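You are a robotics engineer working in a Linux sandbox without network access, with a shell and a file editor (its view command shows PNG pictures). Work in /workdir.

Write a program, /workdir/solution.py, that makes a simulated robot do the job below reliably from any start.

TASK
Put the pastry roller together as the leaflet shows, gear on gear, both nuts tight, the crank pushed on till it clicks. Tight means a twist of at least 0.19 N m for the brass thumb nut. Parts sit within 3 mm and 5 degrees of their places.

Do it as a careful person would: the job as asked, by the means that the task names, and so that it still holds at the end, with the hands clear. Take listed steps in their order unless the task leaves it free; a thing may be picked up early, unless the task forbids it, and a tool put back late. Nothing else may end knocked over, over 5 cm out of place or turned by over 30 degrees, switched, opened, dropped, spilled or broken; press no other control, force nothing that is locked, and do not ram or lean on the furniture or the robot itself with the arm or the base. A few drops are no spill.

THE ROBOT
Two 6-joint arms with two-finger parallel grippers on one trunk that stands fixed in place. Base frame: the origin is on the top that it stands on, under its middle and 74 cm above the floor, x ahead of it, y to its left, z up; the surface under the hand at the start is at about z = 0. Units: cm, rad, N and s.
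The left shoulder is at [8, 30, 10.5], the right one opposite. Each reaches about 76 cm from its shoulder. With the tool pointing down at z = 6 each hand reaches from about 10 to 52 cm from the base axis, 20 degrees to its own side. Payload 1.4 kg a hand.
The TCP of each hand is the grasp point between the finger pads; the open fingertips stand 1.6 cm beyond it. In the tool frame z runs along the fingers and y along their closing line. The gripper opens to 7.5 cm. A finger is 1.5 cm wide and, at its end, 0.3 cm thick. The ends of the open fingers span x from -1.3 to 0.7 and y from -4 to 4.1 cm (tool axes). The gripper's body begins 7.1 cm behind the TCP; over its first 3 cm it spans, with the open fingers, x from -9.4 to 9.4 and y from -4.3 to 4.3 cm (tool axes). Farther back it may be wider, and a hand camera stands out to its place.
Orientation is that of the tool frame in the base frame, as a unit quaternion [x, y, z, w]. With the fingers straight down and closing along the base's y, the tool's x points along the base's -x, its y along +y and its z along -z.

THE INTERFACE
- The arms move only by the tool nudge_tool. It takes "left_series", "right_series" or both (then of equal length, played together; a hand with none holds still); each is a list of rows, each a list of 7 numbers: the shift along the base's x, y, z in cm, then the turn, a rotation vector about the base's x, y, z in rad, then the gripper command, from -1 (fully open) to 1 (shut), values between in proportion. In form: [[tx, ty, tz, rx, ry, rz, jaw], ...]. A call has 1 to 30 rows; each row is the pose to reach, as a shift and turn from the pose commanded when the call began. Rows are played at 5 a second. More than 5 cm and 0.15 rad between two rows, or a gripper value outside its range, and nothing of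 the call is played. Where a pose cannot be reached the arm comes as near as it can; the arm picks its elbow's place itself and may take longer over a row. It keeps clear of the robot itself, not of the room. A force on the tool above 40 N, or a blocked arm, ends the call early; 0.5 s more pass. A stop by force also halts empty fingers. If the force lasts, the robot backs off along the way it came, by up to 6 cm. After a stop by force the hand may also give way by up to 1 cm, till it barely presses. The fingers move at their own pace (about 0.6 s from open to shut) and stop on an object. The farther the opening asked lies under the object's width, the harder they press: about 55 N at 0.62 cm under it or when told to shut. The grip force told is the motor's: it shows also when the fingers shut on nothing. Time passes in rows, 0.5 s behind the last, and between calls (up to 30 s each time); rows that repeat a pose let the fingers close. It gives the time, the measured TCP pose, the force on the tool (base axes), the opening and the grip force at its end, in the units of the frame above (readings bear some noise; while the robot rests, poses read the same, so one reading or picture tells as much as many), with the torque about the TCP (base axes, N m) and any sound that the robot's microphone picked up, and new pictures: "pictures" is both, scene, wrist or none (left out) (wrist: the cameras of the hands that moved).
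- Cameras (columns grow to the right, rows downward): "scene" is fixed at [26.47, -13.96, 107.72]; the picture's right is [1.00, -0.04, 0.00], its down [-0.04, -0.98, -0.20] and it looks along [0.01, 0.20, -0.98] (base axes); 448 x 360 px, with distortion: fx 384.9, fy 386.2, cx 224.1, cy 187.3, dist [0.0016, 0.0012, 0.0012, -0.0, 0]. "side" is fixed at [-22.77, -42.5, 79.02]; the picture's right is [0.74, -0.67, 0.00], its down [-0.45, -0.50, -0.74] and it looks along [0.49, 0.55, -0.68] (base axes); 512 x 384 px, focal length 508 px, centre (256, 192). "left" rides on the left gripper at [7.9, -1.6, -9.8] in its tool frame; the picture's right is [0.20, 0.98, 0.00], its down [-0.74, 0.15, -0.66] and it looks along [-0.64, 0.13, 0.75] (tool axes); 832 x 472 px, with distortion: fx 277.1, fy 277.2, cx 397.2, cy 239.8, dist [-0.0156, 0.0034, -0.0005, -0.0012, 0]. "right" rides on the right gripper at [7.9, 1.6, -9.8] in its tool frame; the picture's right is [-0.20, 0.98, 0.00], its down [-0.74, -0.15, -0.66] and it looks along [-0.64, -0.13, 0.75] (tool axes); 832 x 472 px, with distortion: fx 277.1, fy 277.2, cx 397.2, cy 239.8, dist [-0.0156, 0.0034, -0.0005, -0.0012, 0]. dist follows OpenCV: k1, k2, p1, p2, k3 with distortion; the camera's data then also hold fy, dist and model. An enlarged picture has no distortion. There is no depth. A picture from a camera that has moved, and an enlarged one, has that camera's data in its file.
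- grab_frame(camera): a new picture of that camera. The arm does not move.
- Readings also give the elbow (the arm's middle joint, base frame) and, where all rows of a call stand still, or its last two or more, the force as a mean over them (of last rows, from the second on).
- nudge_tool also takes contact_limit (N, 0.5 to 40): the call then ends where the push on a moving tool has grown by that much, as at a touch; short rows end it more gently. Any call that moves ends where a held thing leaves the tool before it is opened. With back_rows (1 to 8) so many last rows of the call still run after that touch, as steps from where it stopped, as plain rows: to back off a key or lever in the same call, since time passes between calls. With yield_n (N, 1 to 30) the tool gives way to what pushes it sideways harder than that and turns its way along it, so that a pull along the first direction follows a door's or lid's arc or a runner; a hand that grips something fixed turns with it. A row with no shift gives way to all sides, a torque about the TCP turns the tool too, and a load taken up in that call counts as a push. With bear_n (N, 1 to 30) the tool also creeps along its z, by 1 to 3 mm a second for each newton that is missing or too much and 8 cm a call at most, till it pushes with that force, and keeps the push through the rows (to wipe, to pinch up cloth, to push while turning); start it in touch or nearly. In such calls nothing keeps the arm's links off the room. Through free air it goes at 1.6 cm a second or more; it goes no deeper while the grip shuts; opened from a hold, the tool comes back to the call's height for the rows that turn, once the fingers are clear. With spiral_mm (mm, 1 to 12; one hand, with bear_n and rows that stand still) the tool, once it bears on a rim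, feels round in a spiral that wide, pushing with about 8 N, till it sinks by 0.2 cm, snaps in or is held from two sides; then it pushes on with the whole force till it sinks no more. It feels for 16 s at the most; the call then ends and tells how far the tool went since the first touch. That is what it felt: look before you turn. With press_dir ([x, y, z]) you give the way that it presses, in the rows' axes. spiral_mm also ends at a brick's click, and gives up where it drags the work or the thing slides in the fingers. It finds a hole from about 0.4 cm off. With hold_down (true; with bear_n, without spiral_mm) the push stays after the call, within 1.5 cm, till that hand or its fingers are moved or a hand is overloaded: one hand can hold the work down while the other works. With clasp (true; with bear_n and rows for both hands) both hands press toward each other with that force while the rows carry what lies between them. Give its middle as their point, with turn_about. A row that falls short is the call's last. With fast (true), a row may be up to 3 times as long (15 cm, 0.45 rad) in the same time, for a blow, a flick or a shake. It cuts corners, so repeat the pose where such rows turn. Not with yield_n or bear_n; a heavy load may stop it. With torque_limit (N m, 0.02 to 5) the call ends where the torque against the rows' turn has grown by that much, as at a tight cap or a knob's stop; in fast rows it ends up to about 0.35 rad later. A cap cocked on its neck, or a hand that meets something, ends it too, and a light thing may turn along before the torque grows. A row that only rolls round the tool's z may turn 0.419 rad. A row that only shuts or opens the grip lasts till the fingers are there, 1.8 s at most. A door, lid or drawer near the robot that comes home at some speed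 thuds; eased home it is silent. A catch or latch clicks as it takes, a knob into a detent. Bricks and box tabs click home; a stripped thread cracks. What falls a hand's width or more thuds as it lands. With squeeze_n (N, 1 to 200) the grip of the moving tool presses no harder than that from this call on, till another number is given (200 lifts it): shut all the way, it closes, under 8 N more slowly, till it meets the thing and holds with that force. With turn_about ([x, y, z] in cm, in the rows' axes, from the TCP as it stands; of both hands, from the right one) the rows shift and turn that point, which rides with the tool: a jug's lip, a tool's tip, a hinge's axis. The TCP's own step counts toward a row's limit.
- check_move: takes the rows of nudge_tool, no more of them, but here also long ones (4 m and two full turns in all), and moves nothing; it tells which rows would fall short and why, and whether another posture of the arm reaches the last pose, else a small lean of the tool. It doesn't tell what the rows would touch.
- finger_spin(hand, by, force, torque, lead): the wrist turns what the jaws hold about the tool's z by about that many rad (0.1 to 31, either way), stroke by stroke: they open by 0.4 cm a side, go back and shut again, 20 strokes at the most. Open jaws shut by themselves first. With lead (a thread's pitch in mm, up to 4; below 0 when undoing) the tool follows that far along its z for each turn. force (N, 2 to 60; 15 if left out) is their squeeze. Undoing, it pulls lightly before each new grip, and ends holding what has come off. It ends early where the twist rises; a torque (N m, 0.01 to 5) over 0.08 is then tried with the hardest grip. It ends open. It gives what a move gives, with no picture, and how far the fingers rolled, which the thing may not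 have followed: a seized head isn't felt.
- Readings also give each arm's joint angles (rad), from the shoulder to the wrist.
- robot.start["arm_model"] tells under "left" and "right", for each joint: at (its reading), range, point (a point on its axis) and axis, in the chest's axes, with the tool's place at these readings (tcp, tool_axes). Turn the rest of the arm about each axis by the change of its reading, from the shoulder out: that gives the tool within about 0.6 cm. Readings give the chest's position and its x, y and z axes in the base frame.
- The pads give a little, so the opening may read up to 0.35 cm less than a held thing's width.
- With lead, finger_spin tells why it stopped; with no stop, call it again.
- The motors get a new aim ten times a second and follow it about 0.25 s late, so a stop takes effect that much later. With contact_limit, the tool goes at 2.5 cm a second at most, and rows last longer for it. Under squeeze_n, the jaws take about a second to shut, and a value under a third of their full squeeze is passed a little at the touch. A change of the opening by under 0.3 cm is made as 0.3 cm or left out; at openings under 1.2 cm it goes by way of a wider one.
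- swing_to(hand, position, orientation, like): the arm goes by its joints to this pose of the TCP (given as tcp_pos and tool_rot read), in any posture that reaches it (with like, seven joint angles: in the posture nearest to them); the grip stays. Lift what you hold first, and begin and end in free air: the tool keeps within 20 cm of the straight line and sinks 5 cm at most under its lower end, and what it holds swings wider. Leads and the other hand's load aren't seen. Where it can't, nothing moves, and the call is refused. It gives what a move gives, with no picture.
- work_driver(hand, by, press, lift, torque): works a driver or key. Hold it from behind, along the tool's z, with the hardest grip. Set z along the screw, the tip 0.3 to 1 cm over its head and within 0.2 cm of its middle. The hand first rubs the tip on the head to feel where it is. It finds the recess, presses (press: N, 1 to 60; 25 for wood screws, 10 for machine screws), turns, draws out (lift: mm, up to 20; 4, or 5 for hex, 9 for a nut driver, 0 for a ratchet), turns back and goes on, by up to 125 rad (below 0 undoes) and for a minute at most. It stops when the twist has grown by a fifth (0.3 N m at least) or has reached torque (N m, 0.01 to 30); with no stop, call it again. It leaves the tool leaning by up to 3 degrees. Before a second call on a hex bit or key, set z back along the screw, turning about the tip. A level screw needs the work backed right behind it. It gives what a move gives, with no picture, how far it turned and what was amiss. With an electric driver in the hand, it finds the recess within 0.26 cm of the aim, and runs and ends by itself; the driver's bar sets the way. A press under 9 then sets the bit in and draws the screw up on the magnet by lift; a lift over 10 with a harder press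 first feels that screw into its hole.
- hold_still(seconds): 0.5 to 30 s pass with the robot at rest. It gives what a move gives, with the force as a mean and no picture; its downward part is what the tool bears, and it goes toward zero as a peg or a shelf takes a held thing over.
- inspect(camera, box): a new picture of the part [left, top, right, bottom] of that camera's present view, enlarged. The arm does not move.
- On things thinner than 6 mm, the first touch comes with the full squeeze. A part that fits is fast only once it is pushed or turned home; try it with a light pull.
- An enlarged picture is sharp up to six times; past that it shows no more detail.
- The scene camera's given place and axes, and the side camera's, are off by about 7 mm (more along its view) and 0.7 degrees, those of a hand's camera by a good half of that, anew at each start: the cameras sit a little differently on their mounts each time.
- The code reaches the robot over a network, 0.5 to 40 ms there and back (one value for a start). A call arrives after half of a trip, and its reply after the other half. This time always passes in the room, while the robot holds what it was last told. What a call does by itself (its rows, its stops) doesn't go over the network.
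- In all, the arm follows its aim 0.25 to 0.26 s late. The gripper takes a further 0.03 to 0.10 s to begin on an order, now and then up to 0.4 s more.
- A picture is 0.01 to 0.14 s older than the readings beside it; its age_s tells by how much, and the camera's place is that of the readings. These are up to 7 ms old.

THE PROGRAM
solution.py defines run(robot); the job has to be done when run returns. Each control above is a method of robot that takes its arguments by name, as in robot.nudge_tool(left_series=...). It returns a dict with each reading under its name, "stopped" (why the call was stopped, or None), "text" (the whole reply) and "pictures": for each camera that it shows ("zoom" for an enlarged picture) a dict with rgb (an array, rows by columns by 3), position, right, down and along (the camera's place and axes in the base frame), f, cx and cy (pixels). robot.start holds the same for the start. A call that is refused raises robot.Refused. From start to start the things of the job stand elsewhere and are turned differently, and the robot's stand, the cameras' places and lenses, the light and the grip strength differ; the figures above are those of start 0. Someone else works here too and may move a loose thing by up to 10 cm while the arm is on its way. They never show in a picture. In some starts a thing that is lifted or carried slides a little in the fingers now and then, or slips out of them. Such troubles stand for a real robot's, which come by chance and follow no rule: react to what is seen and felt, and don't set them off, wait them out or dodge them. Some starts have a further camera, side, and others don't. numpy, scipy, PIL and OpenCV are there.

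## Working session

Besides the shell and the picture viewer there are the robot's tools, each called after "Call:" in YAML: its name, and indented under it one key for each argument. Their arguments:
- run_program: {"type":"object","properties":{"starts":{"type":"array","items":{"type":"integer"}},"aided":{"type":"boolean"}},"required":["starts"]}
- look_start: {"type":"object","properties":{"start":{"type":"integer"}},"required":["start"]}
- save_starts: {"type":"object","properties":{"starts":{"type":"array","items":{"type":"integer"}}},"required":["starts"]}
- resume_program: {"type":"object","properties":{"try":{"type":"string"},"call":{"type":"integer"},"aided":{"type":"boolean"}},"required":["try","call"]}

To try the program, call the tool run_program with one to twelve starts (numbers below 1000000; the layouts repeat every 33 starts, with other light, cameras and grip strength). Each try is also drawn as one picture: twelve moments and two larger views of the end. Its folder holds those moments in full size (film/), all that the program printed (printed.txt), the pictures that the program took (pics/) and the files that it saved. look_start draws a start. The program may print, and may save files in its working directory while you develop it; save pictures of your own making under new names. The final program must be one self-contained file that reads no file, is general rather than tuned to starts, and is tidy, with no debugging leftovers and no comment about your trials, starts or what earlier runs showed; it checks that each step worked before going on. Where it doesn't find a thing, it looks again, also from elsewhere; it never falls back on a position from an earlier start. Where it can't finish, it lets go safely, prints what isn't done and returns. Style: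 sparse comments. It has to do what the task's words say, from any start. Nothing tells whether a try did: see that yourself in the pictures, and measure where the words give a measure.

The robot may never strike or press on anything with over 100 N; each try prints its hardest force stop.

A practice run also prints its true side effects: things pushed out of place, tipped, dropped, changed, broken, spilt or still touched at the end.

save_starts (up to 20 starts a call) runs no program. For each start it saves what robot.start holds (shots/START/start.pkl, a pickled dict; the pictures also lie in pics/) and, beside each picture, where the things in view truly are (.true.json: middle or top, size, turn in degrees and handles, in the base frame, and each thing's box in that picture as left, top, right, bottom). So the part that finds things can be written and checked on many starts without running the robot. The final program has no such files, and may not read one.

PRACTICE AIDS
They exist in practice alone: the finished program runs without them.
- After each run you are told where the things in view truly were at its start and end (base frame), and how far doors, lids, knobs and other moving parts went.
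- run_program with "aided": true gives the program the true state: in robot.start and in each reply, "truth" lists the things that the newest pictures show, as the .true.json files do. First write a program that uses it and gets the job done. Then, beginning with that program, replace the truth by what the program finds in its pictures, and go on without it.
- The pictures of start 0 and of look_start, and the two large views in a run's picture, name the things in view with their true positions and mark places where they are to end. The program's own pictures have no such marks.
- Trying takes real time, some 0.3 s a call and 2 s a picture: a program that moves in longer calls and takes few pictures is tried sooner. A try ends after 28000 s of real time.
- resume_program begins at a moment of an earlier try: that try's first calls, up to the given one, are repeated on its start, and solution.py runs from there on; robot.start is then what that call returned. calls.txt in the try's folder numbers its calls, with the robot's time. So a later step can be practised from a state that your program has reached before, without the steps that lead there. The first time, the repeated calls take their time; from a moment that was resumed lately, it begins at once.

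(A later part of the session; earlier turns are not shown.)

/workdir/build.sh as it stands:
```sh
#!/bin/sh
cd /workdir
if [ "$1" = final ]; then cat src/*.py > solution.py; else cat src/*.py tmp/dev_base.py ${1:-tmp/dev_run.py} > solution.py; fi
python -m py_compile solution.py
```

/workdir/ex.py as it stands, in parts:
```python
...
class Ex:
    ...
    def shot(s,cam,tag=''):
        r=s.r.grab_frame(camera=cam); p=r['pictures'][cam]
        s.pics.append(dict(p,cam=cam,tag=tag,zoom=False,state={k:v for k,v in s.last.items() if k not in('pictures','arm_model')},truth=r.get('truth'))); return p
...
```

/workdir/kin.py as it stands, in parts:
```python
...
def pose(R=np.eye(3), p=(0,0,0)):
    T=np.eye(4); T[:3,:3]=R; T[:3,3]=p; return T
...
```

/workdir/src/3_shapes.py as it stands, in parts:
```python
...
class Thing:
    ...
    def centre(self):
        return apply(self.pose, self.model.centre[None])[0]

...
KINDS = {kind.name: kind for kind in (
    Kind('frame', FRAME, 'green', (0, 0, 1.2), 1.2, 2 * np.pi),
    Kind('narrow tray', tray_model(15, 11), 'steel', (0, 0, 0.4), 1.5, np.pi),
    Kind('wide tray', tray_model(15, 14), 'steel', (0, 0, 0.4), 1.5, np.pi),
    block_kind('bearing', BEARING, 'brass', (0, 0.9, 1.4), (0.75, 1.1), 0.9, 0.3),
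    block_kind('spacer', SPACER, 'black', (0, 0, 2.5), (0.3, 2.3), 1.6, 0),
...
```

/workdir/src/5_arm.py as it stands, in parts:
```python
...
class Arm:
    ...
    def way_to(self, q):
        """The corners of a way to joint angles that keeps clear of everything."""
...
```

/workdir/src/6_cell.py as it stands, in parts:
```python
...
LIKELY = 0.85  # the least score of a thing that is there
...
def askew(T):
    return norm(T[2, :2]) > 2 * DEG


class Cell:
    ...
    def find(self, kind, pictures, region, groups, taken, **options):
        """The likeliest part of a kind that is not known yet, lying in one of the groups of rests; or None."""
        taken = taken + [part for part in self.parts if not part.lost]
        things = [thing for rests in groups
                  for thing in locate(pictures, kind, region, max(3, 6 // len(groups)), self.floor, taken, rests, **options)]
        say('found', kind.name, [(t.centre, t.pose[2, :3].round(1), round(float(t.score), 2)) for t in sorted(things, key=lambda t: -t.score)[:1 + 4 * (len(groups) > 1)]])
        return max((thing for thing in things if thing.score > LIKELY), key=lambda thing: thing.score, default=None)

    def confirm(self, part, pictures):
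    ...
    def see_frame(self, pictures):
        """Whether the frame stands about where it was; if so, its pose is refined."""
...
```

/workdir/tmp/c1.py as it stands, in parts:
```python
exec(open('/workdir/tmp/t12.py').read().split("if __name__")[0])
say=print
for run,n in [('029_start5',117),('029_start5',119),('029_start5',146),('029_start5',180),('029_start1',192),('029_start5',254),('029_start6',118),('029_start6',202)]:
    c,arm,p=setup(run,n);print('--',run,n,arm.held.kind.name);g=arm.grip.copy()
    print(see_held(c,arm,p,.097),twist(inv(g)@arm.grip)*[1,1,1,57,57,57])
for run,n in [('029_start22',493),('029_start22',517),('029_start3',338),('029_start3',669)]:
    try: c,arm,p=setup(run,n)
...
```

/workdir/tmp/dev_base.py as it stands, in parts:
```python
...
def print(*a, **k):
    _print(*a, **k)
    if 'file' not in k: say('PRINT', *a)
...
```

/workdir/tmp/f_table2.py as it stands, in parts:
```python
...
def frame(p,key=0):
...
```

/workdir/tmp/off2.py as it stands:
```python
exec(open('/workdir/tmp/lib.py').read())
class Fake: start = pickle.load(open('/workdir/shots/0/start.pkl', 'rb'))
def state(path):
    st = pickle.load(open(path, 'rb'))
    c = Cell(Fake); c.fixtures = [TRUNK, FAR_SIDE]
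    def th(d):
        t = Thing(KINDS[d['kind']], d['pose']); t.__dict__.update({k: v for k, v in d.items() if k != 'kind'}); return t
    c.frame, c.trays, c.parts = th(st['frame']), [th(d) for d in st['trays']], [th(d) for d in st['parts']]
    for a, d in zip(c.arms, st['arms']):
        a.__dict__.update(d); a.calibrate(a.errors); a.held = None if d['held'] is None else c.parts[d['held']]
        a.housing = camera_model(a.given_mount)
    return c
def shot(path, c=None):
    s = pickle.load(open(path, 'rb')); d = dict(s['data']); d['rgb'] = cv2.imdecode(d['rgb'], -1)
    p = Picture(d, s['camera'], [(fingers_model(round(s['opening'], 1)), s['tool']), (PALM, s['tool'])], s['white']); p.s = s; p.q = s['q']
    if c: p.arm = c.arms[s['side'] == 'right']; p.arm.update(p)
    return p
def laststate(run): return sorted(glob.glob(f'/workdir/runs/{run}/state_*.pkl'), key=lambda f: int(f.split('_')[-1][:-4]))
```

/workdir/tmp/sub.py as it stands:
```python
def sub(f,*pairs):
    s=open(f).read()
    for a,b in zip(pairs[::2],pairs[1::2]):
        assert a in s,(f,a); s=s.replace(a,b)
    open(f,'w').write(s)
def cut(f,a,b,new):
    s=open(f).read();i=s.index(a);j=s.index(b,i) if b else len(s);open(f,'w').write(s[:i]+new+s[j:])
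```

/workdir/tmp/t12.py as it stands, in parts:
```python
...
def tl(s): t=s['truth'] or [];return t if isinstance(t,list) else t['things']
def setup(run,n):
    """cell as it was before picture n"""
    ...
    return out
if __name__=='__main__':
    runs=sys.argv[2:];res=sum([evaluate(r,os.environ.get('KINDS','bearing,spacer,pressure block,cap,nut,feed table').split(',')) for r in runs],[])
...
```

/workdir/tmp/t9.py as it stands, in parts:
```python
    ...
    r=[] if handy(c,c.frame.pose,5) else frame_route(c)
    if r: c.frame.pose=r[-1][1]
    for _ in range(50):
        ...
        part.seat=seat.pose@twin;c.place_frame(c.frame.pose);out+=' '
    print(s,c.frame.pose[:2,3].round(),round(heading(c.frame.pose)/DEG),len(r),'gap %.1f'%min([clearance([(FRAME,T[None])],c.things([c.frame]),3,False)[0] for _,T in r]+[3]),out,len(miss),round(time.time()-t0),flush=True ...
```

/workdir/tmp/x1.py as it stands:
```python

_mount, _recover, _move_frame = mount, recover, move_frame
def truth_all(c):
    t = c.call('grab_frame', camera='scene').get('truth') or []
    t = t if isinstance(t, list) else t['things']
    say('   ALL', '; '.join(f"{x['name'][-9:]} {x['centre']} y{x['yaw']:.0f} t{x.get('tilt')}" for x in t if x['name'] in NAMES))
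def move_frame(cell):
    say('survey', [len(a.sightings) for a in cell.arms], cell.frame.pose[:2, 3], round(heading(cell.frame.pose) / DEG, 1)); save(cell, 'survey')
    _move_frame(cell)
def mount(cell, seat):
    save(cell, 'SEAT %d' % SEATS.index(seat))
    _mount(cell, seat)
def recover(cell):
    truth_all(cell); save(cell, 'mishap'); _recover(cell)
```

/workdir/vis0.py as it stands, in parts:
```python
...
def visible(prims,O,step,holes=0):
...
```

```bash
cd /workdir && cat > tmp/c2.py <<'EOF'
exec(open('/workdir/tmp/t12.py').read().split("if __name__")[0])
say=print
for run,n in [('029_start12',k) for k in (88,113,116,119,122)]:
    c,arm,p=setup(run,n)
    print('--',run,n);print(c.see_frame([p]),c.frame.pose[:3,3],askew(c.frame.pose),c.frame.pose[2,:3])
run='029_start6'
c,arm,p=setup(run,402);p0=shot(f'/workdir/runs/{run}/shots/0400.pkl',c)
print([(x['centre'],x.get('tilt')) for x in tl(p.s) if 'nut' in x['name']])
nuts=[q for q in c.parts if q.kind.name=='nut'];print([q.centre for q in nuts])
for q in nuts: q.lost=True
K=KINDS['nut']
for k in range(2):
    t0=time.time()
    region=nuts[0].centre[:2,None]+[-13,13]
    t=c.find(K,[p0,p],region,[K.rests]+[[T] for T in K.falls],[])
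    print(time.time()-t0)
    if t: c.parts.append(t)
for run,n in (('029_start22',513),('029_start3',646),('029_start3',693)):
    c=state(f'/workdir/runs/{run}/state_{n}.pkl')
    for a in c.arms:
        t0=time.time()
        try: print(run,a.side,len(a.way_to(a.parked)),time.time()-t0)
        except Failed as e: print(e)
EOF
OMP_NUM_THREADS=1 python tmp/c2.py; sed -i 's/    if r: c.frame.pose=r\[-1\]\[1\]/    G=min([clearance([(FRAME,T[None])],c.things([c.frame]),3,False)[0] for _,T in r]+[3])\n    if r: c.frame.pose=r[-1][1]/; s/%min(\[clearance(\[(FRAME,T\[None\])\],c.things(\[c.frame\]),3,False)\[0\] for _,T in r\]+\[3\])/%G/' tmp/t9.py; tail -2 tmp/t9.py
```

```text
-- 029_start12 88
see_frame [np.float64(0.63), np.float64(0.62)] [ 0.102 -0.081 -0.006 -0.004  0.001  0.003]
True [ 32.685 -19.968   0.3  ] False [0. 0. 1.]
-- 029_start12 113
see_frame [np.float64(0.28), np.float64(0.57)] [ 0.525 -0.224  0.474 -0.072  0.004 -0.002]
True [ 36.357 -16.852   0.774] True [-0.003 -0.072  0.997]
-- 029_start12 116
see_frame [np.float64(0.36), np.float64(0.48)] [-0.08  -0.195  0.317 -0.072  0.019 -0.003]
True [ 36.546 -16.813   0.617] True [-0.019 -0.072  0.997]
-- 029_start12 119
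see_frame [np.float64(0.25), np.float64(0.61)] [ 0.431 -0.114  0.539 -0.069 -0.01   0.002]
True [ 36.176 -16.452   0.839] True [ 0.01  -0.069  0.998]
-- 029_start12 122
see_frame [np.float64(0.21), np.float64(0.49)] [-0.599 -0.224  0.301 -0.069  0.019 -0.007]
True [ 36.572 -16.938   0.601] True [-0.018 -0.069  0.997]
[([23.5, 14.7, 15.1], 0), ([46.1, 44.8, 1.2], 180)]
[array([24.64 , 14.996, 15.14 ]), array([46.641, 45.42 ,  0.805])]
found nut []
0.0839836597442627
found nut []
0.0603480339050293
029_start22 left 2 0.06375384330749512
029_start22 right 2 0.02985358238220215
029_start3 left 2 0.03166484832763672
029_start3 right 2 0.04149341583251953
029_start3 left 2 0.05005288124084473
029_start3 right 2 0.030985355377197266
        part.seat=seat.pose@twin;c.place_frame(c.frame.pose);out+=' '
    print(s,c.frame.pose[:2,3].round(),round(heading(c.frame.pose)/DEG),len(r),'gap %.1f'%G,out,len(miss),round(time.time()-t0),flush=True)
```

```bash
cd /workdir && sed -i 's/region=nuts\[0\]/region=nuts[1]/; s/for k in (88,113,116,119,122)/for k in ()/' tmp/c2.py && OMP_NUM_THREADS=1 python tmp/c2.py | head -8; export OMP_NUM_THREADS=1; (timeout 500 python tmp/t9.py 0 1.5 > tmp/o0.txt &  timeout 500 python tmp/t9.py 1 1.5 > tmp/o1.txt; wait); cat tmp/o0.txt tmp/o1.txt
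```

```text
[([23.5, 14.7, 15.1], 0), ([46.1, 44.8, 1.2], 180)]
[array([24.64 , 14.996, 15.14 ]), array([46.641, 45.42 ,  0.805])]
found nut [(array([46.75 , 45.525,  1.045]), array([ 0., -0., -1.]), 1.43), (array([46.75 , 45.525,  1.047]), array([ 0.,  0., -1.]), 1.43), (array([46.754, 45.527,  1.045]), array([-0.,  0., -1.]), 1.43), (array([46.749, 45.525,  0.561]), array([-0., -0.,  1.]), 1.4), (array([46.747, 45.522,  0.557]), array([ 0., -0.,  1.]), 1.4)]
2.4964759349823
found nut [(array([54.755, 31.933,  0.756]), array([-0.,  0., -1.]), 0.54), (array([55.001, 36.89 ,  0.548]), array([ 0., -0.,  1.]), 0.34), (array([56.786, 38.373,  1.304]), array([0., 1., 0.]), 0.29), (array([56.752, 38.373,  1.364]), array([0., 1., 0.]), 0.28), (array([58.515, 38.124,  1.378]), array([ 0.,  1., -0.]), 0.2)]
0.4845609664916992
029_start22 left 2 0.06102585792541504
029_start22 right 2 0.032928466796875
0 [26. 12.] 52 26 gap 1.6 r l l l l ll l l ll l l l168 l164 r  0 6
2 [30. 10.] 43 0 gap 3.0 r l l r l ll l l ll l l l171 l168 r  0 5
4 [18.  2.] 3 28 gap 1.6 r l l r l lr r l lr l l l167 l164 r  0 6
6 [31. 16.] 53 9 gap 2.1 r l l l l l l l l l l l168 l172 rl  0 3
8 [26. 11.] 36 9 gap 1.7 r l l l l ll l l ll l l l164 l171 r  0 5
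10 [24.  6.] 23 11 gap 3.0 r l l r l ll l l ll l l l171 l171 r  0 5
12 [ 33. -18.] 113 8 gap 1.6 r r r r r r r r lr r lr r168 r171 r  0 5
14 [19.  4.] 13 20 gap 1.6 r l l r l ll r l lr l l l167 l171 r  1 5
16 [19.  5.] 9 12 gap 2.4 r l l l l ll r l lr l l l159 l172 r  0 5
18 [ 37. -21.] 121 4 gap 2.1 r r r r r r r r r r lr r164 r171 r  0 3
20 [ 20. -18.] -45 7 gap 1.9 r r r r r r r r r r lr r168 r172 r  0 4
22 [25.  7.] 62 7 gap 2.0 r l l r l ll rr l ll l l l163 l167 rl  0 10
24 [31. 10.] 65 22 gap 1.5 r l l rl l ll l l ll l l l164 l167 rl  0 11
26 [27.  9.] 54 0 gap 3.0 r l l rl l ll l l ll l l l172 l168 r  0 7
28 [19.  5.] 11 26 gap 1.8 r l l r l ll r l lr l l l163 l171 r  0 6
30 [27. 11.] 66 10 gap 2.2 r l l rl l ll rl l ll l l l167 l163 rl  0 11
32 [27.  8.] 27 5 gap 3.0 r l l r l ll l l ll l l l167 l167 r  0 5
1 [20.  2.] 14 17 gap 2.1 r l l r l ll r l lr l l l171 l168 r  0 5
3 [22.  7.] 51 17 gap 1.9 r l l r l ll r l ll l l l171 l163 r  0 6
5 [ 26. -22.] -52 3 gap 2.9 r r r r r r r r r r lr r168 r168 r  0 3
7 [ 36. -21.] 116 7 gap 1.6 r r r r r r r r r r lr r168 r172 r  0 3
9 [29. 10.] 58 17 gap 1.8 r l l rl l ll l l ll l l l172 l172 rl  0 10
11 [19.  6.] 21 18 gap 1.8 r l l r l ll r l ll l l l164 l172 r  0 4
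13 [28. 11.] 39 11 gap 2.0 r l l rr l ll l l ll l l l168 l168 r  0 7
15 [ 26. -19.] -46 3 gap 2.8 r r r r r r r r r r lr r168 r164 r  0 3
17 [27.  8.] 22 10 gap 2.4 r l l l l ll r l ll l l l167 l164 r  0 5
19 [26.  9.] 39 15 gap 1.9 r l l l l ll l l ll l l l168 l172 r  0 5
21 [30. 12.] 74 20 gap 1.3 r l l rr l ll rl l ll l l l163 l167 rl  0 14
23 [27. 10.] 34 8 gap 1.9 r l l l l ll l l ll l l l167 l171 r  0 5
25 [18.  5.] 11 23 gap 1.6 r l l r l ll r l lr l l l163 l171 r  0 6
27 [ 23. -20.] -44 3 gap 1.8 r r r r r r r r r r lr r164 r171 r  0 3
29 [ 26. -19.] -58 4 gap 1.6 r r r r r r r r r r lr r168 r171 r  0 3
31 [27.  8.] 70 6 gap 2.3 r l l r l ll rr l ll l l l164 l164 rl  0 10
```

```bash
cd /workdir && cat > tmp/ed.py <<'EOF'
exec(open('tmp/sub.py').read())
sub('src/6_cell.py',
'''        return max((thing for thing in things if thing.score > LIKELY), key=lambda thing: thing.score, default=None)
''','''
        def worth(thing):
            return thing.score + 0.25 * np.log1p(sum(len(p.visible(thing.model, thing.pose)[0]) for p in pictures))

        return max((thing for thing in things if thing.score > LIKELY), key=worth, default=None)
''')
EOF
python tmp/ed.py && ./build.sh tmp/x1.py
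```

```text
(no output)
```

Call:
run_program:
  starts: [1,6,12,37,42,47,54,57,63,53,58,33]
  aided: true

```text
start 1: the program ran to its end; ended at 1947 s after 802 calls; force stops 0; side effects: none; picture: runs/030_start1/film.png
truly, at the start (base frame, cm): dough roller frame middle [36.3, 10.4, 7.8], turned -46.0 degrees; brass bearing middle [23.3, 44.5, 1.3], turned -91.0 degrees; brass bearing middle [30.1, 44.3, 1.3], turned -91.0 degrees; spacer block middle [23.2, 38.1, 2.3], turned -91.0 degrees; spacer block middle [30.0, 37.9, 2.3], turned -91.0 degrees; pressure block middle [23.0, 31.7, 1.1], turned -91.0 degrees; pressure block middle [29.8, 31.5, 1.1], turned -91.0 degrees; long-axle roller middle [31.6, -21.5, 2.3], turned 179.0 degrees; short-axle roller middle [24.6, -20.4, 2.3], turned -179.0 degrees; feed table middle [42.0, -18.2, 4.2], turned -48.0 degrees; cheek cap middle [40.8, 44.2, 1.0], turned -91.0 degrees; cheek cap middle [40.7, 38.5, 1.0], turned -91.0 degrees; crank middle [41.4, -28.9, 1.5], turned 1.0 degrees; brass thumb nut middle [37.0, 31.7, 1.2], turned -91.0 degrees; brass thumb nut middle [43.5, 31.6, 1.2], turned -91.0 degrees; grey tray middle [33.7, 37.8, 0.6], turned -91.0 degrees
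truly, at the end (base frame, cm): dough roller frame middle [22.0, 3.9, 7.8], turned 9.0 degrees; brass bearing middle [30.1, 7.2, 7.1], turned -171.0 degrees; brass bearing middle [13.2, 4.6, 7.1], turned -171.0 degrees; spacer block middle [30.1, 7.1, 9.9], turned 9.0 degrees; spacer block middle [13.2, 4.6, 9.9], turned -171.0 degrees; pressure block middle [30.0, 7.1, 12.5], turned 9.0 degrees; pressure block middle [13.2, 4.5, 12.5], turned -171.0 degrees; long-axle roller middle [22.2, 5.9, 7.4], turned -81.0 degrees; short-axle roller middle [21.0, 5.8, 11.2], turned 99.0 degrees; feed table middle [22.6, -0.1, 5.3], turned 9.0 degrees; cheek cap middle [13.3, 4.5, 13.8], turned -171.0 degrees; cheek cap middle [30.1, 7.1, 13.8], turned -172.0 degrees; crank middle [35.6, 8.3, 5.2], turned 99.0 degrees; brass thumb nut middle [29.7, 9.6, 15.1], turned -71.0 degrees; brass thumb nut middle [12.9, 7.1, 15.1], turned -165.0 degrees; yellow t-shirt middle [21.2, -50.0, 2.2], its own corners (two of the hem, then the upper outer ends) [[16.1, -52.3, 0.3], [21.6, -49.4, 0.2], [24.4, -56.2, 0.1], [16.8, -38.5, 0.2]], the middle of its top edge [25.7, -46.5, 0.2], 22% lying open
Mishap: the frame is not where it was.
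Mishap: the frame is not where it was.
Mishap: the frame is not where it was.
Mishap: the frame is not where it was.
Mishap: the frame is not where it was.
Mishap: the frame is not where it was.
The pastry roller is put together.

start 6: the program ran to its end; ended at 1238 s after 505 calls; force stops 0; side effects: none; picture: runs/030_start6/film.png
truly, at the start (base frame, cm): dough roller frame middle [35.9, 18.8, 7.8], turned 19.0 degrees; brass bearing middle [24.0, 53.4, 1.3], turned -90.0 degrees; brass bearing middle [30.8, 53.4, 1.3], turned -90.0 degrees; spacer block middle [24.0, 47.0, 2.3], turned -90.0 degrees; spacer block middle [30.8, 47.0, 2.3], turned -90.0 degrees; pressure block middle [24.0, 40.6, 1.1], turned -90.0 degrees; pressure block middle [30.8, 40.6, 1.1], turned -90.0 degrees; long-axle roller middle [30.9, -11.9, 2.3], turned -176.0 degrees; short-axle roller middle [23.8, -11.2, 2.3], turned -175.0 degrees; feed table middle [42.4, -3.3, 4.2], turned -104.0 degrees; cheek cap middle [41.5, 53.6, 1.0], turned -90.0 degrees; cheek cap middle [41.5, 47.8, 1.0], turned -90.0 degrees; crank middle [41.1, -18.6, 1.5], turned 4.0 degrees; brass thumb nut middle [38.0, 41.0, 1.2], turned -90.0 degrees; brass thumb nut middle [44.5, 41.0, 1.2], turned -90.0 degrees; cream tray middle [32.9, -11.7, 0.6], turned -86.0 degrees
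truly, at the end (base frame, cm): dough roller frame middle [30.4, 17.4, 7.8], turned 61.0 degrees; brass bearing middle [24.6, 10.8, 7.1], turned -119.0 degrees; brass bearing middle [32.7, 25.8, 7.1], turned -119.0 degrees; spacer block middle [24.6, 10.8, 9.9], turned -119.0 degrees; spacer block middle [32.7, 25.7, 9.9], turned -119.0 degrees; pressure block middle [24.5, 10.8, 12.5], turned -119.0 degrees; pressure block middle [32.8, 25.7, 12.5], turned -119.0 degrees; long-axle roller middle [29.0, 18.8, 7.4], turned -29.0 degrees; short-axle roller middle [28.4, 17.8, 11.2], turned -29.0 degrees; feed table middle [33.9, 15.5, 5.3], turned -119.0 degrees; cheek cap middle [32.7, 25.8, 13.8], turned -118.0 degrees; cheek cap middle [24.5, 10.8, 13.8], turned -119.0 degrees; crank middle [35.4, 30.8, 5.2], turned 151.0 degrees; brass thumb nut middle [22.4, 12.1, 15.1], turned -127.0 degrees; brass thumb nut middle [30.6, 27.0, 15.1], turned 137.0 degrees; yellow t-shirt middle [21.2, -40.0, 2.2], its own corners (two of the hem, then the upper outer ends) [[16.1, -42.3, 0.3], [21.6, -39.4, 0.2], [24.4, -46.2, 0.1], [16.8, -28.5, 0.2]], the middle of its top edge [25.7, -36.5, 0.2], 22% lying open
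Mishap: the bearing slipped from the fingers.
The pastry roller is put together.

start 12: the program ran to its end; ended at 1488 s after 613 calls; force stops 0; side effects: none; picture: runs/030_start12/film.png
truly, at the start (base frame, cm): dough roller frame middle [29.8, -17.5, 7.8], turned 161.0 degrees; brass bearing middle [22.8, 11.8, 1.3], turned -86.0 degrees; brass bearing middle [29.6, 12.3, 1.3], turned -86.0 degrees; spacer block middle [23.3, 5.5, 2.3], turned -86.0 degrees; spacer block middle [30.0, 5.9, 2.3], turned -86.0 degrees; pressure block middle [23.7, -0.9, 1.1], turned -86.0 degrees; pressure block middle [30.5, -0.5, 1.1], turned -86.0 degrees; long-axle roller middle [30.6, -48.1, 2.3], turned 178.0 degrees; short-axle roller middle [23.6, -46.9, 2.3], turned -179.0 degrees; feed table middle [39.8, -44.7, 4.2], turned -3.0 degrees; cheek cap middle [40.3, 13.2, 1.0], turned -86.0 degrees; cheek cap middle [40.7, 7.4, 1.0], turned -86.0 degrees; crank middle [40.4, -55.5, 1.5], turned 0.0 degrees; brass thumb nut middle [37.6, 0.4, 1.2], turned -86.0 degrees; brass thumb nut middle [44.1, 0.8, 1.2], turned -86.0 degrees; yellow t-shirt middle [21.2, -80.0, 2.2], its own corners (two of the hem, then the upper outer ends) [[16.1, -82.3, 0.3], [21.6, -79.4, 0.2], [24.4, -86.2, 0.1], [16.8, -68.5, 0.2]], the middle of its top edge [25.7, -76.5, 0.2], 22% lying open
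truly, at the end (base frame, cm): dough roller frame middle [32.6, -17.2, 7.8], turned 133.0 degrees; brass bearing middle [25.3, -12.4, 7.1], turned 134.0 degrees; brass bearing middle [37.0, -24.8, 7.1], turned -46.0 degrees; spacer block middle [25.3, -12.4, 9.9], turned -46.0 degrees; spacer block middle [37.0, -24.8, 9.9], turned -47.0 degrees; pressure block middle [25.3, -12.4, 12.5], turned -46.0 degrees; pressure block middle [37.1, -24.7, 12.5], turned -46.0 degrees; long-axle roller middle [30.7, -18.2, 7.4], turned 44.0 degrees; short-axle roller middle [31.6, -19.0, 11.2], turned 43.0 degrees; feed table middle [35.5, -14.5, 5.3], turned -47.0 degrees; cheek cap middle [25.4, -12.4, 13.8], turned 134.0 degrees; cheek cap middle [37.1, -24.8, 13.8], turned -46.0 degrees; crank middle [40.3, -55.5, 1.5], turned 0.0 degrees; brass thumb nut middle [35.2, -26.5, 15.1], turned -117.0 degrees; brass thumb nut middle [23.5, -14.1, 15.1], turned -112.0 degrees; cream tray middle [32.6, -48.1, 0.6], turned -90.0 degrees
Mishap: the bearing is not where it was.
Mishap: no hand can bring the crank to its place.
Mishap: no hand can bring the crank to its place.
Mishap: no hand can bring the crank to its place.
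Mishap: no hand can bring the crank to its place.
Mishap: no hand can bring the crank to its place.
Mishap: no hand can bring the crank to its place.
Mishap: no hand can bring the crank to its place.
Mishap: no hand can bring the crank to its place.
Stopped: the crank could not be mounted. Not done: crank.

start 37: the program ran to its end; ended at 1448 s after 605 calls; force stops 0; side effects: roller crank is still touched; picture: runs/030_start37/film.png
truly, at the start (base frame, cm): dough roller frame middle [25.6, 9.0, 7.8], turned -123.0 degrees; brass bearing middle [22.8, 42.5, 1.3], turned -90.0 degrees; brass bearing middle [29.6, 42.4, 1.3], turned -90.0 degrees; spacer block middle [22.8, 36.1, 2.3], turned -90.0 degrees; spacer block middle [29.6, 36.0, 2.3], turned -90.0 degrees; pressure block middle [22.7, 29.7, 1.1], turned -90.0 degrees; pressure block middle [29.5, 29.6, 1.1], turned -90.0 degrees; long-axle roller middle [29.6, -19.7, 2.3], turned 177.0 degrees; short-axle roller middle [22.6, -18.3, 2.3], turned 179.0 degrees; feed table middle [39.3, -15.5, 4.2], turned -81.0 degrees; cheek cap middle [40.3, 42.5, 1.0], turned -90.0 degrees; cheek cap middle [40.3, 36.7, 1.0], turned -90.0 degrees; crank middle [39.0, -27.5, 1.5], turned -2.0 degrees; brass thumb nut middle [36.7, 30.0, 1.2], turned -90.0 degrees; brass thumb nut middle [43.2, 29.9, 1.2], turned -90.0 degrees; grey tray middle [33.3, 36.0, 0.6], turned -90.0 degrees
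truly, at the end (base frame, cm): dough roller frame middle [27.1, 8.8, 7.8], turned 31.0 degrees; brass bearing middle [33.3, 14.9, 7.1], turned -149.0 degrees; brass bearing middle [18.8, 6.1, 7.1], turned -149.0 degrees; spacer block middle [33.3, 14.8, 9.9], turned 31.0 degrees; spacer block middle [18.7, 6.0, 9.9], turned -149.0 degrees; pressure block middle [33.3, 14.9, 12.5], turned 31.0 degrees; pressure block middle [18.8, 6.1, 12.5], turned -149.0 degrees; long-axle roller middle [26.7, 10.9, 7.4], turned -59.0 degrees; short-axle roller middle [25.6, 10.1, 11.2], turned -59.0 degrees; feed table middle [29.1, 5.3, 5.3], turned -149.0 degrees; cheek cap middle [33.3, 14.8, 13.8], turned -148.0 degrees; cheek cap middle [18.8, 6.1, 13.8], turned -149.0 degrees; crank middle [16.6, -51.1, 28.7], turned 34.0 degrees; brass thumb nut middle [32.0, 17.0, 15.1], turned 121.0 degrees; brass thumb nut middle [17.5, 8.2, 15.1], turned -80.0 degrees; yellow t-shirt middle [21.2, -50.0, 2.2], its own corners (two of the hem, then the upper outer ends) [[16.1, -52.3, 0.3], [21.6, -49.4, 0.2], [24.4, -56.2, 0.1], [16.8, -38.5, 0.2]], the middle of its top edge [25.7, -46.5, 0.2], 22% lying open
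Mishap: the frame is not where it was.
Mishap: there is no place to lay the crank.
Mishap: there is no place to lay the crank.
Mishap: there is no place to lay the crank.
Mishap: there is no place to lay the crank.
Mishap: there is no place to lay the crank.
Mishap: there is no place to lay the crank.
Mishap: there is no place to lay the crank.
Stopped: the crank could not be mounted. Not done: crank.
The right hand stays where it is: there is no place to lay the crank.

start 42: the program ran to its end; ended at 1538 s after 629 calls; force stops 0; side effects: none; picture: runs/030_start42/film.png
truly, at the start (base frame, cm): dough roller frame middle [31.4, 8.7, 7.8], turned 141.0 degrees; brass bearing middle [23.5, 44.2, 1.3], turned -94.0 degrees; brass bearing middle [30.3, 43.8, 1.3], turned -94.0 degrees; spacer block middle [23.1, 37.8, 2.3], turned -94.0 degrees; spacer block middle [29.9, 37.4, 2.3], turned -94.0 degrees; pressure block middle [22.7, 31.4, 1.1], turned -94.0 degrees; pressure block middle [29.5, 31.0, 1.1], turned -94.0 degrees; long-axle roller middle [31.3, -21.3, 2.3], turned 180.0 degrees; short-axle roller middle [24.3, -20.4, 2.3], turned -177.0 degrees; feed table middle [41.8, -19.6, 4.2], turned 20.0 degrees; cheek cap middle [41.0, 43.2, 1.0], turned -94.0 degrees; cheek cap middle [40.6, 37.4, 1.0], turned -94.0 degrees; crank middle [41.3, -28.4, 1.5], turned 2.0 degrees; brass thumb nut middle [36.7, 30.9, 1.2], turned -94.0 degrees; brass thumb nut middle [43.2, 30.5, 1.2], turned -94.0 degrees; grey tray middle [33.6, 37.1, 0.6], turned -94.0 degrees
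truly, at the end (base frame, cm): dough roller frame middle [27.9, 9.8, 7.8], turned 60.0 degrees; brass bearing middle [21.9, 3.4, 7.1], turned -120.0 degrees; brass bearing middle [30.3, 18.2, 7.1], turned -120.0 degrees; spacer block middle [30.4, 18.2, 9.9], turned 61.0 degrees; spacer block middle [21.9, 3.4, 9.9], turned -119.0 degrees; pressure block middle [30.3, 18.2, 12.5], turned 60.0 degrees; pressure block middle [21.9, 3.4, 12.5], turned -119.0 degrees; long-axle roller middle [26.5, 11.5, 7.4], turned 150.0 degrees; short-axle roller middle [25.9, 10.4, 11.2], turned 150.0 degrees; feed table middle [31.3, 7.9, 5.3], turned 61.0 degrees; cheek cap middle [30.4, 18.2, 13.8], turned -120.0 degrees; cheek cap middle [21.9, 3.3, 13.8], turned -119.0 degrees; crank middle [41.3, -28.4, 1.5], turned 2.0 degrees; brass thumb nut middle [19.8, 4.7, 15.1], turned 175.0 degrees; brass thumb nut middle [29.2, 22.8, 1.3], turned 112.0 degrees; yellow t-shirt middle [21.2, -50.0, 2.2], its own corners (two of the hem, then the upper outer ends) [[16.1, -52.3, 0.3], [21.6, -49.4, 0.2], [24.4, -56.2, 0.1], [16.8, -38.5, 0.2]], the middle of its top edge [25.7, -46.5, 0.2], 22% lying open
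Mishap: the short roller is not where it was.
Mishap: the nut is not in its place.
Mishap: the nut could not be turned upright.
Mishap: the nut could not be turned upright.
Mishap: the nut could not be turned upright.
Mishap: the nut could not be turned upright.
Mishap: the nut could not be turned upright.
Mishap: the nut could not be turned upright.
Mishap: the nut could not be turned upright.
Stopped: the nut could not be mounted. Not done: nut, crank.

start 47: the program ran to its end; ended at 2173 s after 873 calls; force stops 0; side effects: none; picture: runs/030_start47/film.png
truly, at the start (base frame, cm): dough roller frame middle [36.2, 9.4, 7.8], turned -73.0 degrees; brass bearing middle [23.6, 43.0, 1.3], turned -92.0 degrees; brass bearing middle [30.4, 42.8, 1.3], turned -92.0 degrees; spacer block middle [23.4, 36.6, 2.3], turned -92.0 degrees; spacer block middle [30.2, 36.4, 2.3], turned -92.0 degrees; pressure block middle [23.2, 30.2, 1.1], turned -92.0 degrees; pressure block middle [30.0, 30.0, 1.1], turned -92.0 degrees; long-axle roller middle [30.9, -20.0, 2.3], turned 177.0 degrees; short-axle roller middle [24.0, -18.6, 2.3], turned 179.0 degrees; feed table middle [46.9, -15.6, 4.0], turned -4.0 degrees; cheek cap middle [41.1, 42.7, 1.0], turned -92.0 degrees; cheek cap middle [40.9, 36.9, 1.0], turned -92.0 degrees; crank middle [40.4, -27.9, 1.5], turned -2.0 degrees; brass thumb nut middle [37.2, 30.2, 1.2], turned -92.0 degrees; brass thumb nut middle [43.7, 30.0, 1.2], turned -92.0 degrees; grey tray middle [33.9, 36.3, 0.6], turned -92.0 degrees
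truly, at the end (base frame, cm): dough roller frame middle [19.3, 5.7, 7.8], turned 28.0 degrees; brass bearing middle [25.9, 11.4, 7.1], turned -152.0 degrees; spacer block middle [10.8, 3.4, 9.9], turned -152.0 degrees; pressure block middle [25.9, 11.4, 12.5], turned 28.0 degrees; pressure block middle [10.8, 3.4, 12.5], turned -152.0 degrees; long-axle roller middle [19.1, 7.7, 7.4], turned 118.0 degrees; short-axle roller middle [17.8, 7.1, 11.2], turned -62.0 degrees; feed table middle [21.2, 2.1, 5.3], turned 29.0 degrees; cheek cap middle [25.8, 11.4, 13.8], turned -152.0 degrees; cheek cap middle [10.9, 3.4, 13.8], turned -152.0 degrees; crank middle [32.9, -28.0, 1.5], turned 47.0 degrees; brass thumb nut middle [24.7, 13.7, 15.1], turned -143.0 degrees; brass thumb nut middle [9.7, 5.6, 15.1], turned 158.0 degrees; yellow t-shirt middle [21.2, -50.0, 2.2], its own corners (two of the hem, then the upper outer ends) [[16.1, -52.3, 0.3], [21.6, -49.4, 0.2], [24.4, -56.2, 0.1], [16.8, -38.5, 0.2]], the middle of its top edge [25.7, -46.5, 0.2], 22% lying open; grey tray middle [33.9, 36.3, 0.6], turned -92.0 degrees; cream tray middle [32.8, -20.1, 0.6], turned -92.0 degrees
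truly, parts that move: kitchen light switch slides from 0 (shut) to 4 (open) mm: -0 at the start, -0 to -0 on the way, -0 at the end
Mishap: the fingers did not close on the feed table.
Mishap: the frame is not where it was.
Mishap: the crank cannot be made out in the fingers.
Mishap: the frame is not where it was.
Mishap: the frame is not where it was.
Mishap: the frame is not where it was.
Mishap: the frame is not where it was.
Mishap: the frame is not where it was.
Mishap: the frame is not where it was.
Stopped: the crank could not be mounted. Not done: crank.

start 54: the program ran to its end; ended at 1223 s after 492 calls; force stops 0; side effects: none; picture: runs/030_start54/film.png
truly, at the start (base frame, cm): dough roller frame middle [33.3, 9.5, 7.8], turned 157.0 degrees; brass bearing middle [23.7, 43.3, 1.3], turned -95.0 degrees; brass bearing middle [30.5, 42.8, 1.3], turned -95.0 degrees; spacer block middle [23.2, 36.9, 2.3], turned -95.0 degrees; spacer block middle [29.9, 36.4, 2.3], turned -95.0 degrees; pressure block middle [22.6, 30.6, 1.1], turned -95.0 degrees; pressure block middle [29.4, 30.0, 1.1], turned -95.0 degrees; long-axle roller middle [29.1, -18.1, 2.3], turned -179.0 degrees; short-axle roller middle [22.1, -17.0, 2.3], turned -180.0 degrees; feed table middle [39.5, -12.4, 4.2], turned -89.0 degrees; cheek cap middle [41.1, 42.1, 1.0], turned -95.0 degrees; cheek cap middle [40.7, 36.3, 1.0], turned -95.0 degrees; crank middle [38.9, -25.4, 1.5], turned 1.0 degrees; brass thumb nut middle [36.6, 29.8, 1.2], turned -95.0 degrees; brass thumb nut middle [43.1, 29.3, 1.2], turned -95.0 degrees; grey tray middle [33.6, 36.1, 0.6], turned -95.0 degrees
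truly, at the end (base frame, cm): dough roller frame middle [30.5, 10.5, 7.8], turned 58.0 degrees; brass bearing middle [24.3, 4.3, 7.1], turned -122.0 degrees; brass bearing middle [33.3, 18.8, 7.1], turned -122.0 degrees; spacer block middle [33.3, 18.7, 9.9], turned 58.0 degrees; spacer block middle [24.3, 4.2, 9.9], turned -122.0 degrees; pressure block middle [33.3, 18.7, 12.5], turned 58.0 degrees; pressure block middle [24.3, 4.2, 12.5], turned -122.0 degrees; long-axle roller middle [29.2, 12.1, 7.4], turned -32.0 degrees; short-axle roller middle [28.5, 10.9, 11.2], turned -32.0 degrees; feed table middle [33.9, 8.4, 5.3], turned -122.0 degrees; cheek cap middle [41.1, 42.1, 1.0], turned -95.0 degrees; cheek cap middle [24.2, 4.3, 13.8], turned -122.0 degrees; crank middle [38.7, -25.4, 1.5], turned 1.0 degrees; brass thumb nut middle [36.6, 29.8, 1.2], turned -95.0 degrees; brass thumb nut middle [43.1, 29.3, 1.2], turned -95.0 degrees; yellow t-shirt middle [21.2, -50.0, 2.2], its own corners (two of the hem, then the upper outer ends) [[16.1, -52.3, 0.3], [21.6, -49.4, 0.2], [24.4, -56.2, 0.1], [16.8, -38.5, 0.2]], the middle of its top edge [25.7, -46.5, 0.2], 22% lying open
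Mishap: no hand can bring the cap to its place.
Mishap: no hand can bring the cap to its place.
Mishap: no hand can bring the cap to its place.
Mishap: no hand can bring the cap to its place.
Mishap: no hand can bring the cap to its place.
Mishap: no hand can bring the cap to its place.
Mishap: no hand can bring the cap to its place.
Mishap: no hand can bring the cap to its place.
Stopped: the cap could not be mounted. Not done: cap, nut, nut, crank.

start 57: the program ran to its end; ended at 1360 s after 527 calls; force stops 1, the hardest at 47 N; side effects: none; picture: runs/030_start57/film.png
truly, at the start (base frame, cm): dough roller frame middle [29.4, 9.9, 7.8], turned 179.0 degrees; brass bearing middle [24.0, 43.4, 1.3], turned -90.0 degrees; brass bearing middle [30.8, 43.4, 1.3], turned -90.0 degrees; spacer block middle [24.0, 37.0, 2.3], turned -90.0 degrees; spacer block middle [30.8, 37.0, 2.3], turned -90.0 degrees; pressure block middle [24.0, 30.6, 1.1], turned -90.0 degrees; pressure block middle [30.8, 30.6, 1.1], turned -90.0 degrees; long-axle roller middle [30.9, -19.0, 2.3], turned 173.0 degrees; short-axle roller middle [24.0, -17.1, 2.3], turned 175.0 degrees; feed table middle [44.2, -16.1, 4.2], turned 89.0 degrees; cheek cap middle [41.5, 43.6, 1.0], turned -90.0 degrees; cheek cap middle [41.5, 37.8, 1.0], turned -90.0 degrees; crank middle [39.8, -27.4, 1.5], turned -6.0 degrees; brass thumb nut middle [38.0, 31.0, 1.2], turned -90.0 degrees; brass thumb nut middle [44.5, 31.0, 1.2], turned -90.0 degrees; grey tray middle [34.5, 37.0, 0.6], turned -90.0 degrees
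truly, at the end (base frame, cm): dough roller frame middle [27.5, 9.6, 7.8], turned 61.0 degrees; brass bearing middle [29.9, 18.0, 7.1], turned -119.0 degrees; brass bearing middle [21.6, 3.1, 7.1], turned -119.0 degrees; spacer block middle [29.9, 18.0, 9.9], turned 61.0 degrees; spacer block middle [21.6, 3.1, 9.9], turned -119.0 degrees; pressure block middle [29.9, 18.0, 12.5], turned 61.0 degrees; pressure block middle [21.6, 3.2, 12.5], turned -119.0 degrees; long-axle roller middle [26.2, 11.2, 11.2], turned 151.0 degrees; short-axle roller middle [25.5, 10.0, 7.4], turned -29.0 degrees; feed table middle [30.9, 7.7, 5.3], turned 61.0 degrees; cheek cap middle [41.5, 43.6, 1.0], turned -90.0 degrees; cheek cap middle [41.5, 37.8, 1.0], turned -90.0 degrees; crank middle [39.6, -27.5, 1.5], turned -6.0 degrees; brass thumb nut middle [38.0, 31.0, 1.2], turned -90.0 degrees; brass thumb nut middle [44.5, 31.0, 1.2], turned -90.0 degrees; yellow t-shirt middle [21.2, -50.0, 2.2], its own corners (two of the hem, then the upper outer ends) [[16.1, -52.3, 0.3], [21.6, -49.4, 0.2], [24.4, -56.2, 0.1], [16.8, -38.5, 0.2]], the middle of its top edge [25.7, -46.5, 0.2], 22% lying open
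Mishap: the spacer stuck on its way in.
Mishap: the frame is not where it was.
Mishap: the short roller is not where it was.
Mishap: no hand can bring the cap to its place.
Mishap: no hand can bring the cap to its place.
Mishap: no hand can bring the cap to its place.
Mishap: no hand can bring the cap to its place.
Mishap: no hand can bring the cap to its place.
Mishap: no hand can bring the cap to its place.
Mishap: no hand can bring the cap to its place.
Mishap: no hand can bring the cap to its place.
Stopped: the cap could not be mounted. Not done: cap, cap, nut, nut, crank.

start 63: the program ran to its end; ended at 948 s after 355 calls; force stops 0; side effects: none; picture: runs/030_start63/film.png
truly, at the start (base frame, cm): dough roller frame middle [33.3, 8.7, 7.8], turned 108.0 degrees; brass bearing middle [24.0, 43.4, 1.3], turned -90.0 degrees; brass bearing middle [30.8, 43.4, 1.3], turned -90.0 degrees; spacer block middle [24.0, 37.0, 2.3], turned -90.0 degrees; spacer block middle [30.8, 37.0, 2.3], turned -90.0 degrees; pressure block middle [24.0, 30.6, 1.1], turned -90.0 degrees; pressure block middle [30.8, 30.6, 1.1], turned -90.0 degrees; long-axle roller middle [29.3, -20.2, 2.3], turned 178.0 degrees; short-axle roller middle [22.3, -18.9, 2.3], turned 180.0 degrees; feed table middle [44.9, -18.0, 4.0], turned -164.0 degrees; cheek cap middle [41.5, 43.6, 1.0], turned -90.0 degrees; cheek cap middle [41.5, 37.8, 1.0], turned -90.0 degrees; crank middle [38.9, -27.8, 1.5], turned -1.0 degrees; brass thumb nut middle [38.0, 31.0, 1.2], turned -90.0 degrees; brass thumb nut middle [44.5, 31.0, 1.2], turned -90.0 degrees; grey tray middle [34.5, 37.0, 0.6], turned -90.0 degrees
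truly, at the end (base frame, cm): dough roller frame middle [30.3, 10.7, 7.8], turned 64.0 degrees; brass bearing middle [32.2, 19.1, 7.1], turned -116.0 degrees; brass bearing middle [24.9, 3.9, 7.1], turned -116.0 degrees; spacer block middle [32.3, 19.2, 9.9], turned 64.0 degrees; spacer block middle [24.9, 3.9, 9.9], turned -115.0 degrees; pressure block middle [32.2, 19.2, 12.5], turned 64.0 degrees; pressure block middle [24.8, 3.8, 12.5], turned -116.0 degrees; long-axle roller middle [28.9, 12.1, 7.4], turned 154.0 degrees; short-axle roller middle [28.4, 11.0, 11.2], turned -26.0 degrees; feed table middle [33.9, 8.9, 5.3], turned -116.0 degrees; cheek cap middle [41.5, 43.6, 1.0], turned -90.0 degrees; cheek cap middle [41.5, 37.8, 1.0], turned -90.0 degrees; crank middle [38.7, -27.8, 1.5], turned -1.0 degrees; brass thumb nut middle [38.0, 31.0, 1.2], turned -90.0 degrees; brass thumb nut middle [44.5, 31.0, 1.2], turned -90.0 degrees; yellow t-shirt middle [21.2, -50.0, 2.2], its own corners (two of the hem, then the upper outer ends) [[16.1, -52.3, 0.3], [21.6, -49.4, 0.2], [24.4, -56.2, 0.1], [16.8, -38.5, 0.2]], the middle of its top edge [25.7, -46.5, 0.2], 22% lying open
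Mishap: no hand can bring the cap to its place.
Mishap: no hand can bring the cap to its place.
Mishap: no hand can bring the cap to its place.
Mishap: no hand can bring the cap to its place.
Mishap: no hand can bring the cap to its place.
Mishap: no hand can bring the cap to its place.
Mishap: no hand can bring the cap to its place.
Mishap: no hand can bring the cap to its place.
Stopped: the cap could not be mounted. Not done: cap, cap, nut, nut, crank.

start 53: the program ran to its end; ended at 290 s after 81 calls; force stops 0; side effects: none; picture: runs/030_start53/film.png
truly, at the start (base frame, cm): dough roller frame middle [29.3, -19.1, 7.8], turned -10.0 degrees; brass bearing middle [23.3, 12.4, 1.3], turned -90.0 degrees; brass bearing middle [30.1, 12.4, 1.3], turned -90.0 degrees; spacer block middle [23.2, 6.0, 2.3], turned -90.0 degrees; spacer block middle [30.0, 6.0, 2.3], turned -90.0 degrees; pressure block middle [23.2, -0.4, 1.1], turned -90.0 degrees; pressure block middle [30.0, -0.4, 1.1], turned -90.0 degrees; long-axle roller middle [30.1, -48.3, 2.3], turned 170.0 degrees; short-axle roller middle [23.3, -46.1, 2.3], turned 173.0 degrees; feed table middle [44.8, -49.3, 4.0], turned -14.0 degrees; cheek cap middle [40.8, 12.5, 1.0], turned -90.0 degrees; cheek cap middle [40.7, 6.7, 1.0], turned -90.0 degrees; crank middle [38.6, -57.1, 1.5], turned -8.0 degrees; brass thumb nut middle [37.2, -0.1, 1.2], turned -90.0 degrees; brass thumb nut middle [43.7, -0.1, 1.2], turned -90.0 degrees; yellow t-shirt middle [21.2, -80.0, 2.2], its own corners (two of the hem, then the upper outer ends) [[16.1, -82.3, 0.3], [21.6, -79.4, 0.2], [24.4, -86.2, 0.1], [16.8, -68.5, 0.2]], the middle of its top edge [25.7, -76.5, 0.2], 22%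 lying open
truly, at the end (base frame, cm): dough roller frame middle [29.3, -19.1, 7.8], turned -10.0 degrees; brass bearing middle [23.3, 12.4, 1.3], turned -90.0 degrees; brass bearing middle [30.1, 12.4, 1.3], turned -90.0 degrees; spacer block middle [23.2, 6.0, 2.3], turned -90.0 degrees; spacer block middle [30.0, 6.0, 2.3], turned -90.0 degrees; pressure block middle [23.2, -0.4, 1.1], turned -90.0 degrees; pressure block middle [30.0, -0.4, 1.1], turned -90.0 degrees; long-axle roller middle [30.1, -48.3, 2.3], turned 170.0 degrees; short-axle roller middle [23.3, -46.1, 2.3], turned 173.0 degrees; feed table middle [44.8, -49.3, 4.0], turned -14.0 degrees; cheek cap middle [40.8, 12.5, 1.0], turned -90.0 degrees; cheek cap middle [40.7, 6.7, 1.0], turned -90.0 degrees; crank middle [38.6, -57.1, 1.5], turned -8.0 degrees; brass thumb nut middle [37.2, -0.1, 1.2], turned -90.0 degrees; brass thumb nut middle [43.7, -0.1, 1.2], turned -90.0 degrees; cream tray middle [32.1, -48.6, 0.6], turned -98.0 degrees
Stopped: not found: bearing. Not done: feed table, bearing, bearing, long roller, spacer, spacer, short roller, pressure block, pressure block, cap, cap, nut, nut, crank.

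start 58: the program did not end by itself; ended at 543 s after 209 calls; force stops 0; side effects: none; picture: runs/030_start58/film.png
truly, at the start (base frame, cm): dough roller frame middle [37.1, 10.3, 7.8], turned -113.0 degrees; brass bearing middle [23.5, 44.0, 1.3], turned -92.0 degrees; brass bearing middle [30.3, 43.7, 1.3], turned -92.0 degrees; spacer block middle [23.3, 37.6, 2.3], turned -92.0 degrees; spacer block middle [30.1, 37.3, 2.3], turned -92.0 degrees; pressure block middle [23.0, 31.2, 1.1], turned -92.0 degrees; pressure block middle [29.8, 30.9, 1.1], turned -92.0 degrees; long-axle roller middle [32.5, -20.5, 2.3], turned 180.0 degrees; short-axle roller middle [25.5, -19.3, 2.3], turned 179.0 degrees; feed table middle [43.0, -15.0, 4.2], turned -90.0 degrees; cheek cap middle [41.0, 43.4, 1.0], turned -92.0 degrees; cheek cap middle [40.8, 37.7, 1.0], turned -92.0 degrees; crank middle [42.2, -28.0, 1.5], turned 0.0 degrees; brass thumb nut middle [37.0, 31.0, 1.2], turned -92.0 degrees; brass thumb nut middle [43.5, 30.7, 1.2], turned -92.0 degrees; grey tray middle [33.8, 37.2, 0.6], turned -92.0 degrees
truly, at the end (base frame, cm): dough roller frame middle [28.4, 8.7, 7.8], turned 32.0 degrees; brass bearing middle [34.5, 14.9, 7.1], turned -147.0 degrees; brass bearing middle [20.1, 5.8, 7.1], turned -148.0 degrees; spacer block middle [23.3, 37.6, 2.3], turned -92.0 degrees; spacer block middle [30.1, 37.3, 2.3], turned -92.0 degrees; pressure block middle [23.0, 31.2, 1.1], turned -92.0 degrees; pressure block middle [29.8, 30.9, 1.1], turned -92.0 degrees; long-axle roller middle [32.5, -20.5, 2.3], turned -179.0 degrees; short-axle roller middle [25.5, -19.3, 2.3], turned -180.0 degrees; feed table middle [30.5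, 5.3, 5.3], turned -148.0 degrees; cheek cap middle [41.0, 43.4, 1.0], turned -92.0 degrees; cheek cap middle [40.8, 37.7, 1.0], turned -92.0 degrees; crank middle [42.2, -28.0, 1.5], turned 0.0 degrees; brass thumb nut middle [37.0, 31.0, 1.2], turned -92.0 degrees; brass thumb nut middle [43.5, 30.7, 1.2], turned -92.0 degrees; yellow t-shirt middle [21.2, -50.0, 2.2], its own corners (two of the hem, then the upper outer ends) [[16.1, -52.3, 0.3], [21.6, -49.4, 0.2], [24.4, -56.2, 0.1], [16.8, -38.5, 0.2]], the middle of its top edge [25.7, -46.5, 0.2], 22% lying open

start 33: the program ran to its end; ended at 1912 s after 758 calls; force stops 0; side effects: none; picture: runs/030_start33/film.png
truly, at the start (base frame, cm): dough roller frame middle [37.4, 11.5, 7.8], turned -179.0 degrees; brass bearing middle [24.0, 43.4, 1.3], turned -90.0 degrees; brass bearing middle [30.8, 43.4, 1.3], turned -90.0 degrees; spacer block middle [24.0, 37.0, 2.3], turned -90.0 degrees; spacer block middle [30.8, 37.0, 2.3], turned -90.0 degrees; pressure block middle [24.0, 30.6, 1.1], turned -90.0 degrees; pressure block middle [30.8, 30.6, 1.1], turned -90.0 degrees; long-axle roller middle [30.3, -18.1, 2.3], turned 172.0 degrees; short-axle roller middle [23.5, -15.9, 2.3], turned 171.0 degrees; feed table middle [41.5, -14.1, 4.2], turned -98.0 degrees; cheek cap middle [41.5, 43.6, 1.0], turned -90.0 degrees; cheek cap middle [41.5, 37.8, 1.0], turned -90.0 degrees; crank middle [38.8, -26.9, 1.5], turned -8.0 degrees; brass thumb nut middle [38.0, 31.0, 1.2], turned -90.0 degrees; brass thumb nut middle [44.5, 31.0, 1.2], turned -90.0 degrees; grey tray middle [34.5, 37.0, 0.6], turned -90.0 degrees
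truly, at the end (base frame, cm): dough roller frame middle [30.6, 10.4, 7.8], turned 56.0 degrees; brass bearing middle [33.7, 18.7, 7.1], turned -124.0 degrees; brass bearing middle [24.2, 4.5, 7.1], turned -124.0 degrees; spacer block middle [33.6, 18.6, 9.9], turned 56.0 degrees; spacer block middle [24.2, 4.5, 9.9], turned -124.0 degrees; pressure block middle [33.8, 18.6, 12.5], turned 56.0 degrees; pressure block middle [24.3, 4.5, 12.5], turned -124.0 degrees; long-axle roller middle [29.3, 12.2, 11.2], turned -33.0 degrees; short-axle roller middle [28.6, 11.0, 7.4], turned 146.0 degrees; feed table middle [34.0, 8.2, 5.3], turned -124.0 degrees; cheek cap middle [24.2, 4.5, 13.8], turned -124.0 degrees; cheek cap middle [33.7, 18.6, 13.8], turned -124.0 degrees; crank middle [38.6, -26.8, 1.5], turned -8.0 degrees; brass thumb nut middle [18.1, 9.6, 0.8], turned -139.0 degrees; brass thumb nut middle [22.2, 5.9, 15.1], turned -83.0 degrees; yellow t-shirt middle [21.2, -50.0, 2.2], its own corners (two of the hem, then the upper outer ends) [[16.1, -52.3, 0.3], [21.6, -49.4, 0.2], [24.4, -56.2, 0.1], [16.8, -38.5, 0.2]], the middle of its top edge [25.7, -46.5, 0.2], 22% lying open
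Mishap: the feed table slipped from the fingers.
Mishap: the long roller is not where it was.
Mishap: the long roller stuck on its way in.
Mishap: the nut is not in its place.
Mishap: no hand can bring the nut to its place.
Mishap: no hand can bring the nut to its place.
Mishap: no hand can bring the nut to its place.
Mishap: no hand can bring the nut to its place.
Mishap: no hand can bring the nut to its place.
Mishap: no hand can bring the nut to its place.
Mishap: no hand can bring the nut to its place.
Mishap: no hand can bring the nut to its place.
Stopped: the nut could not be mounted. Not done: nut, crank.
```

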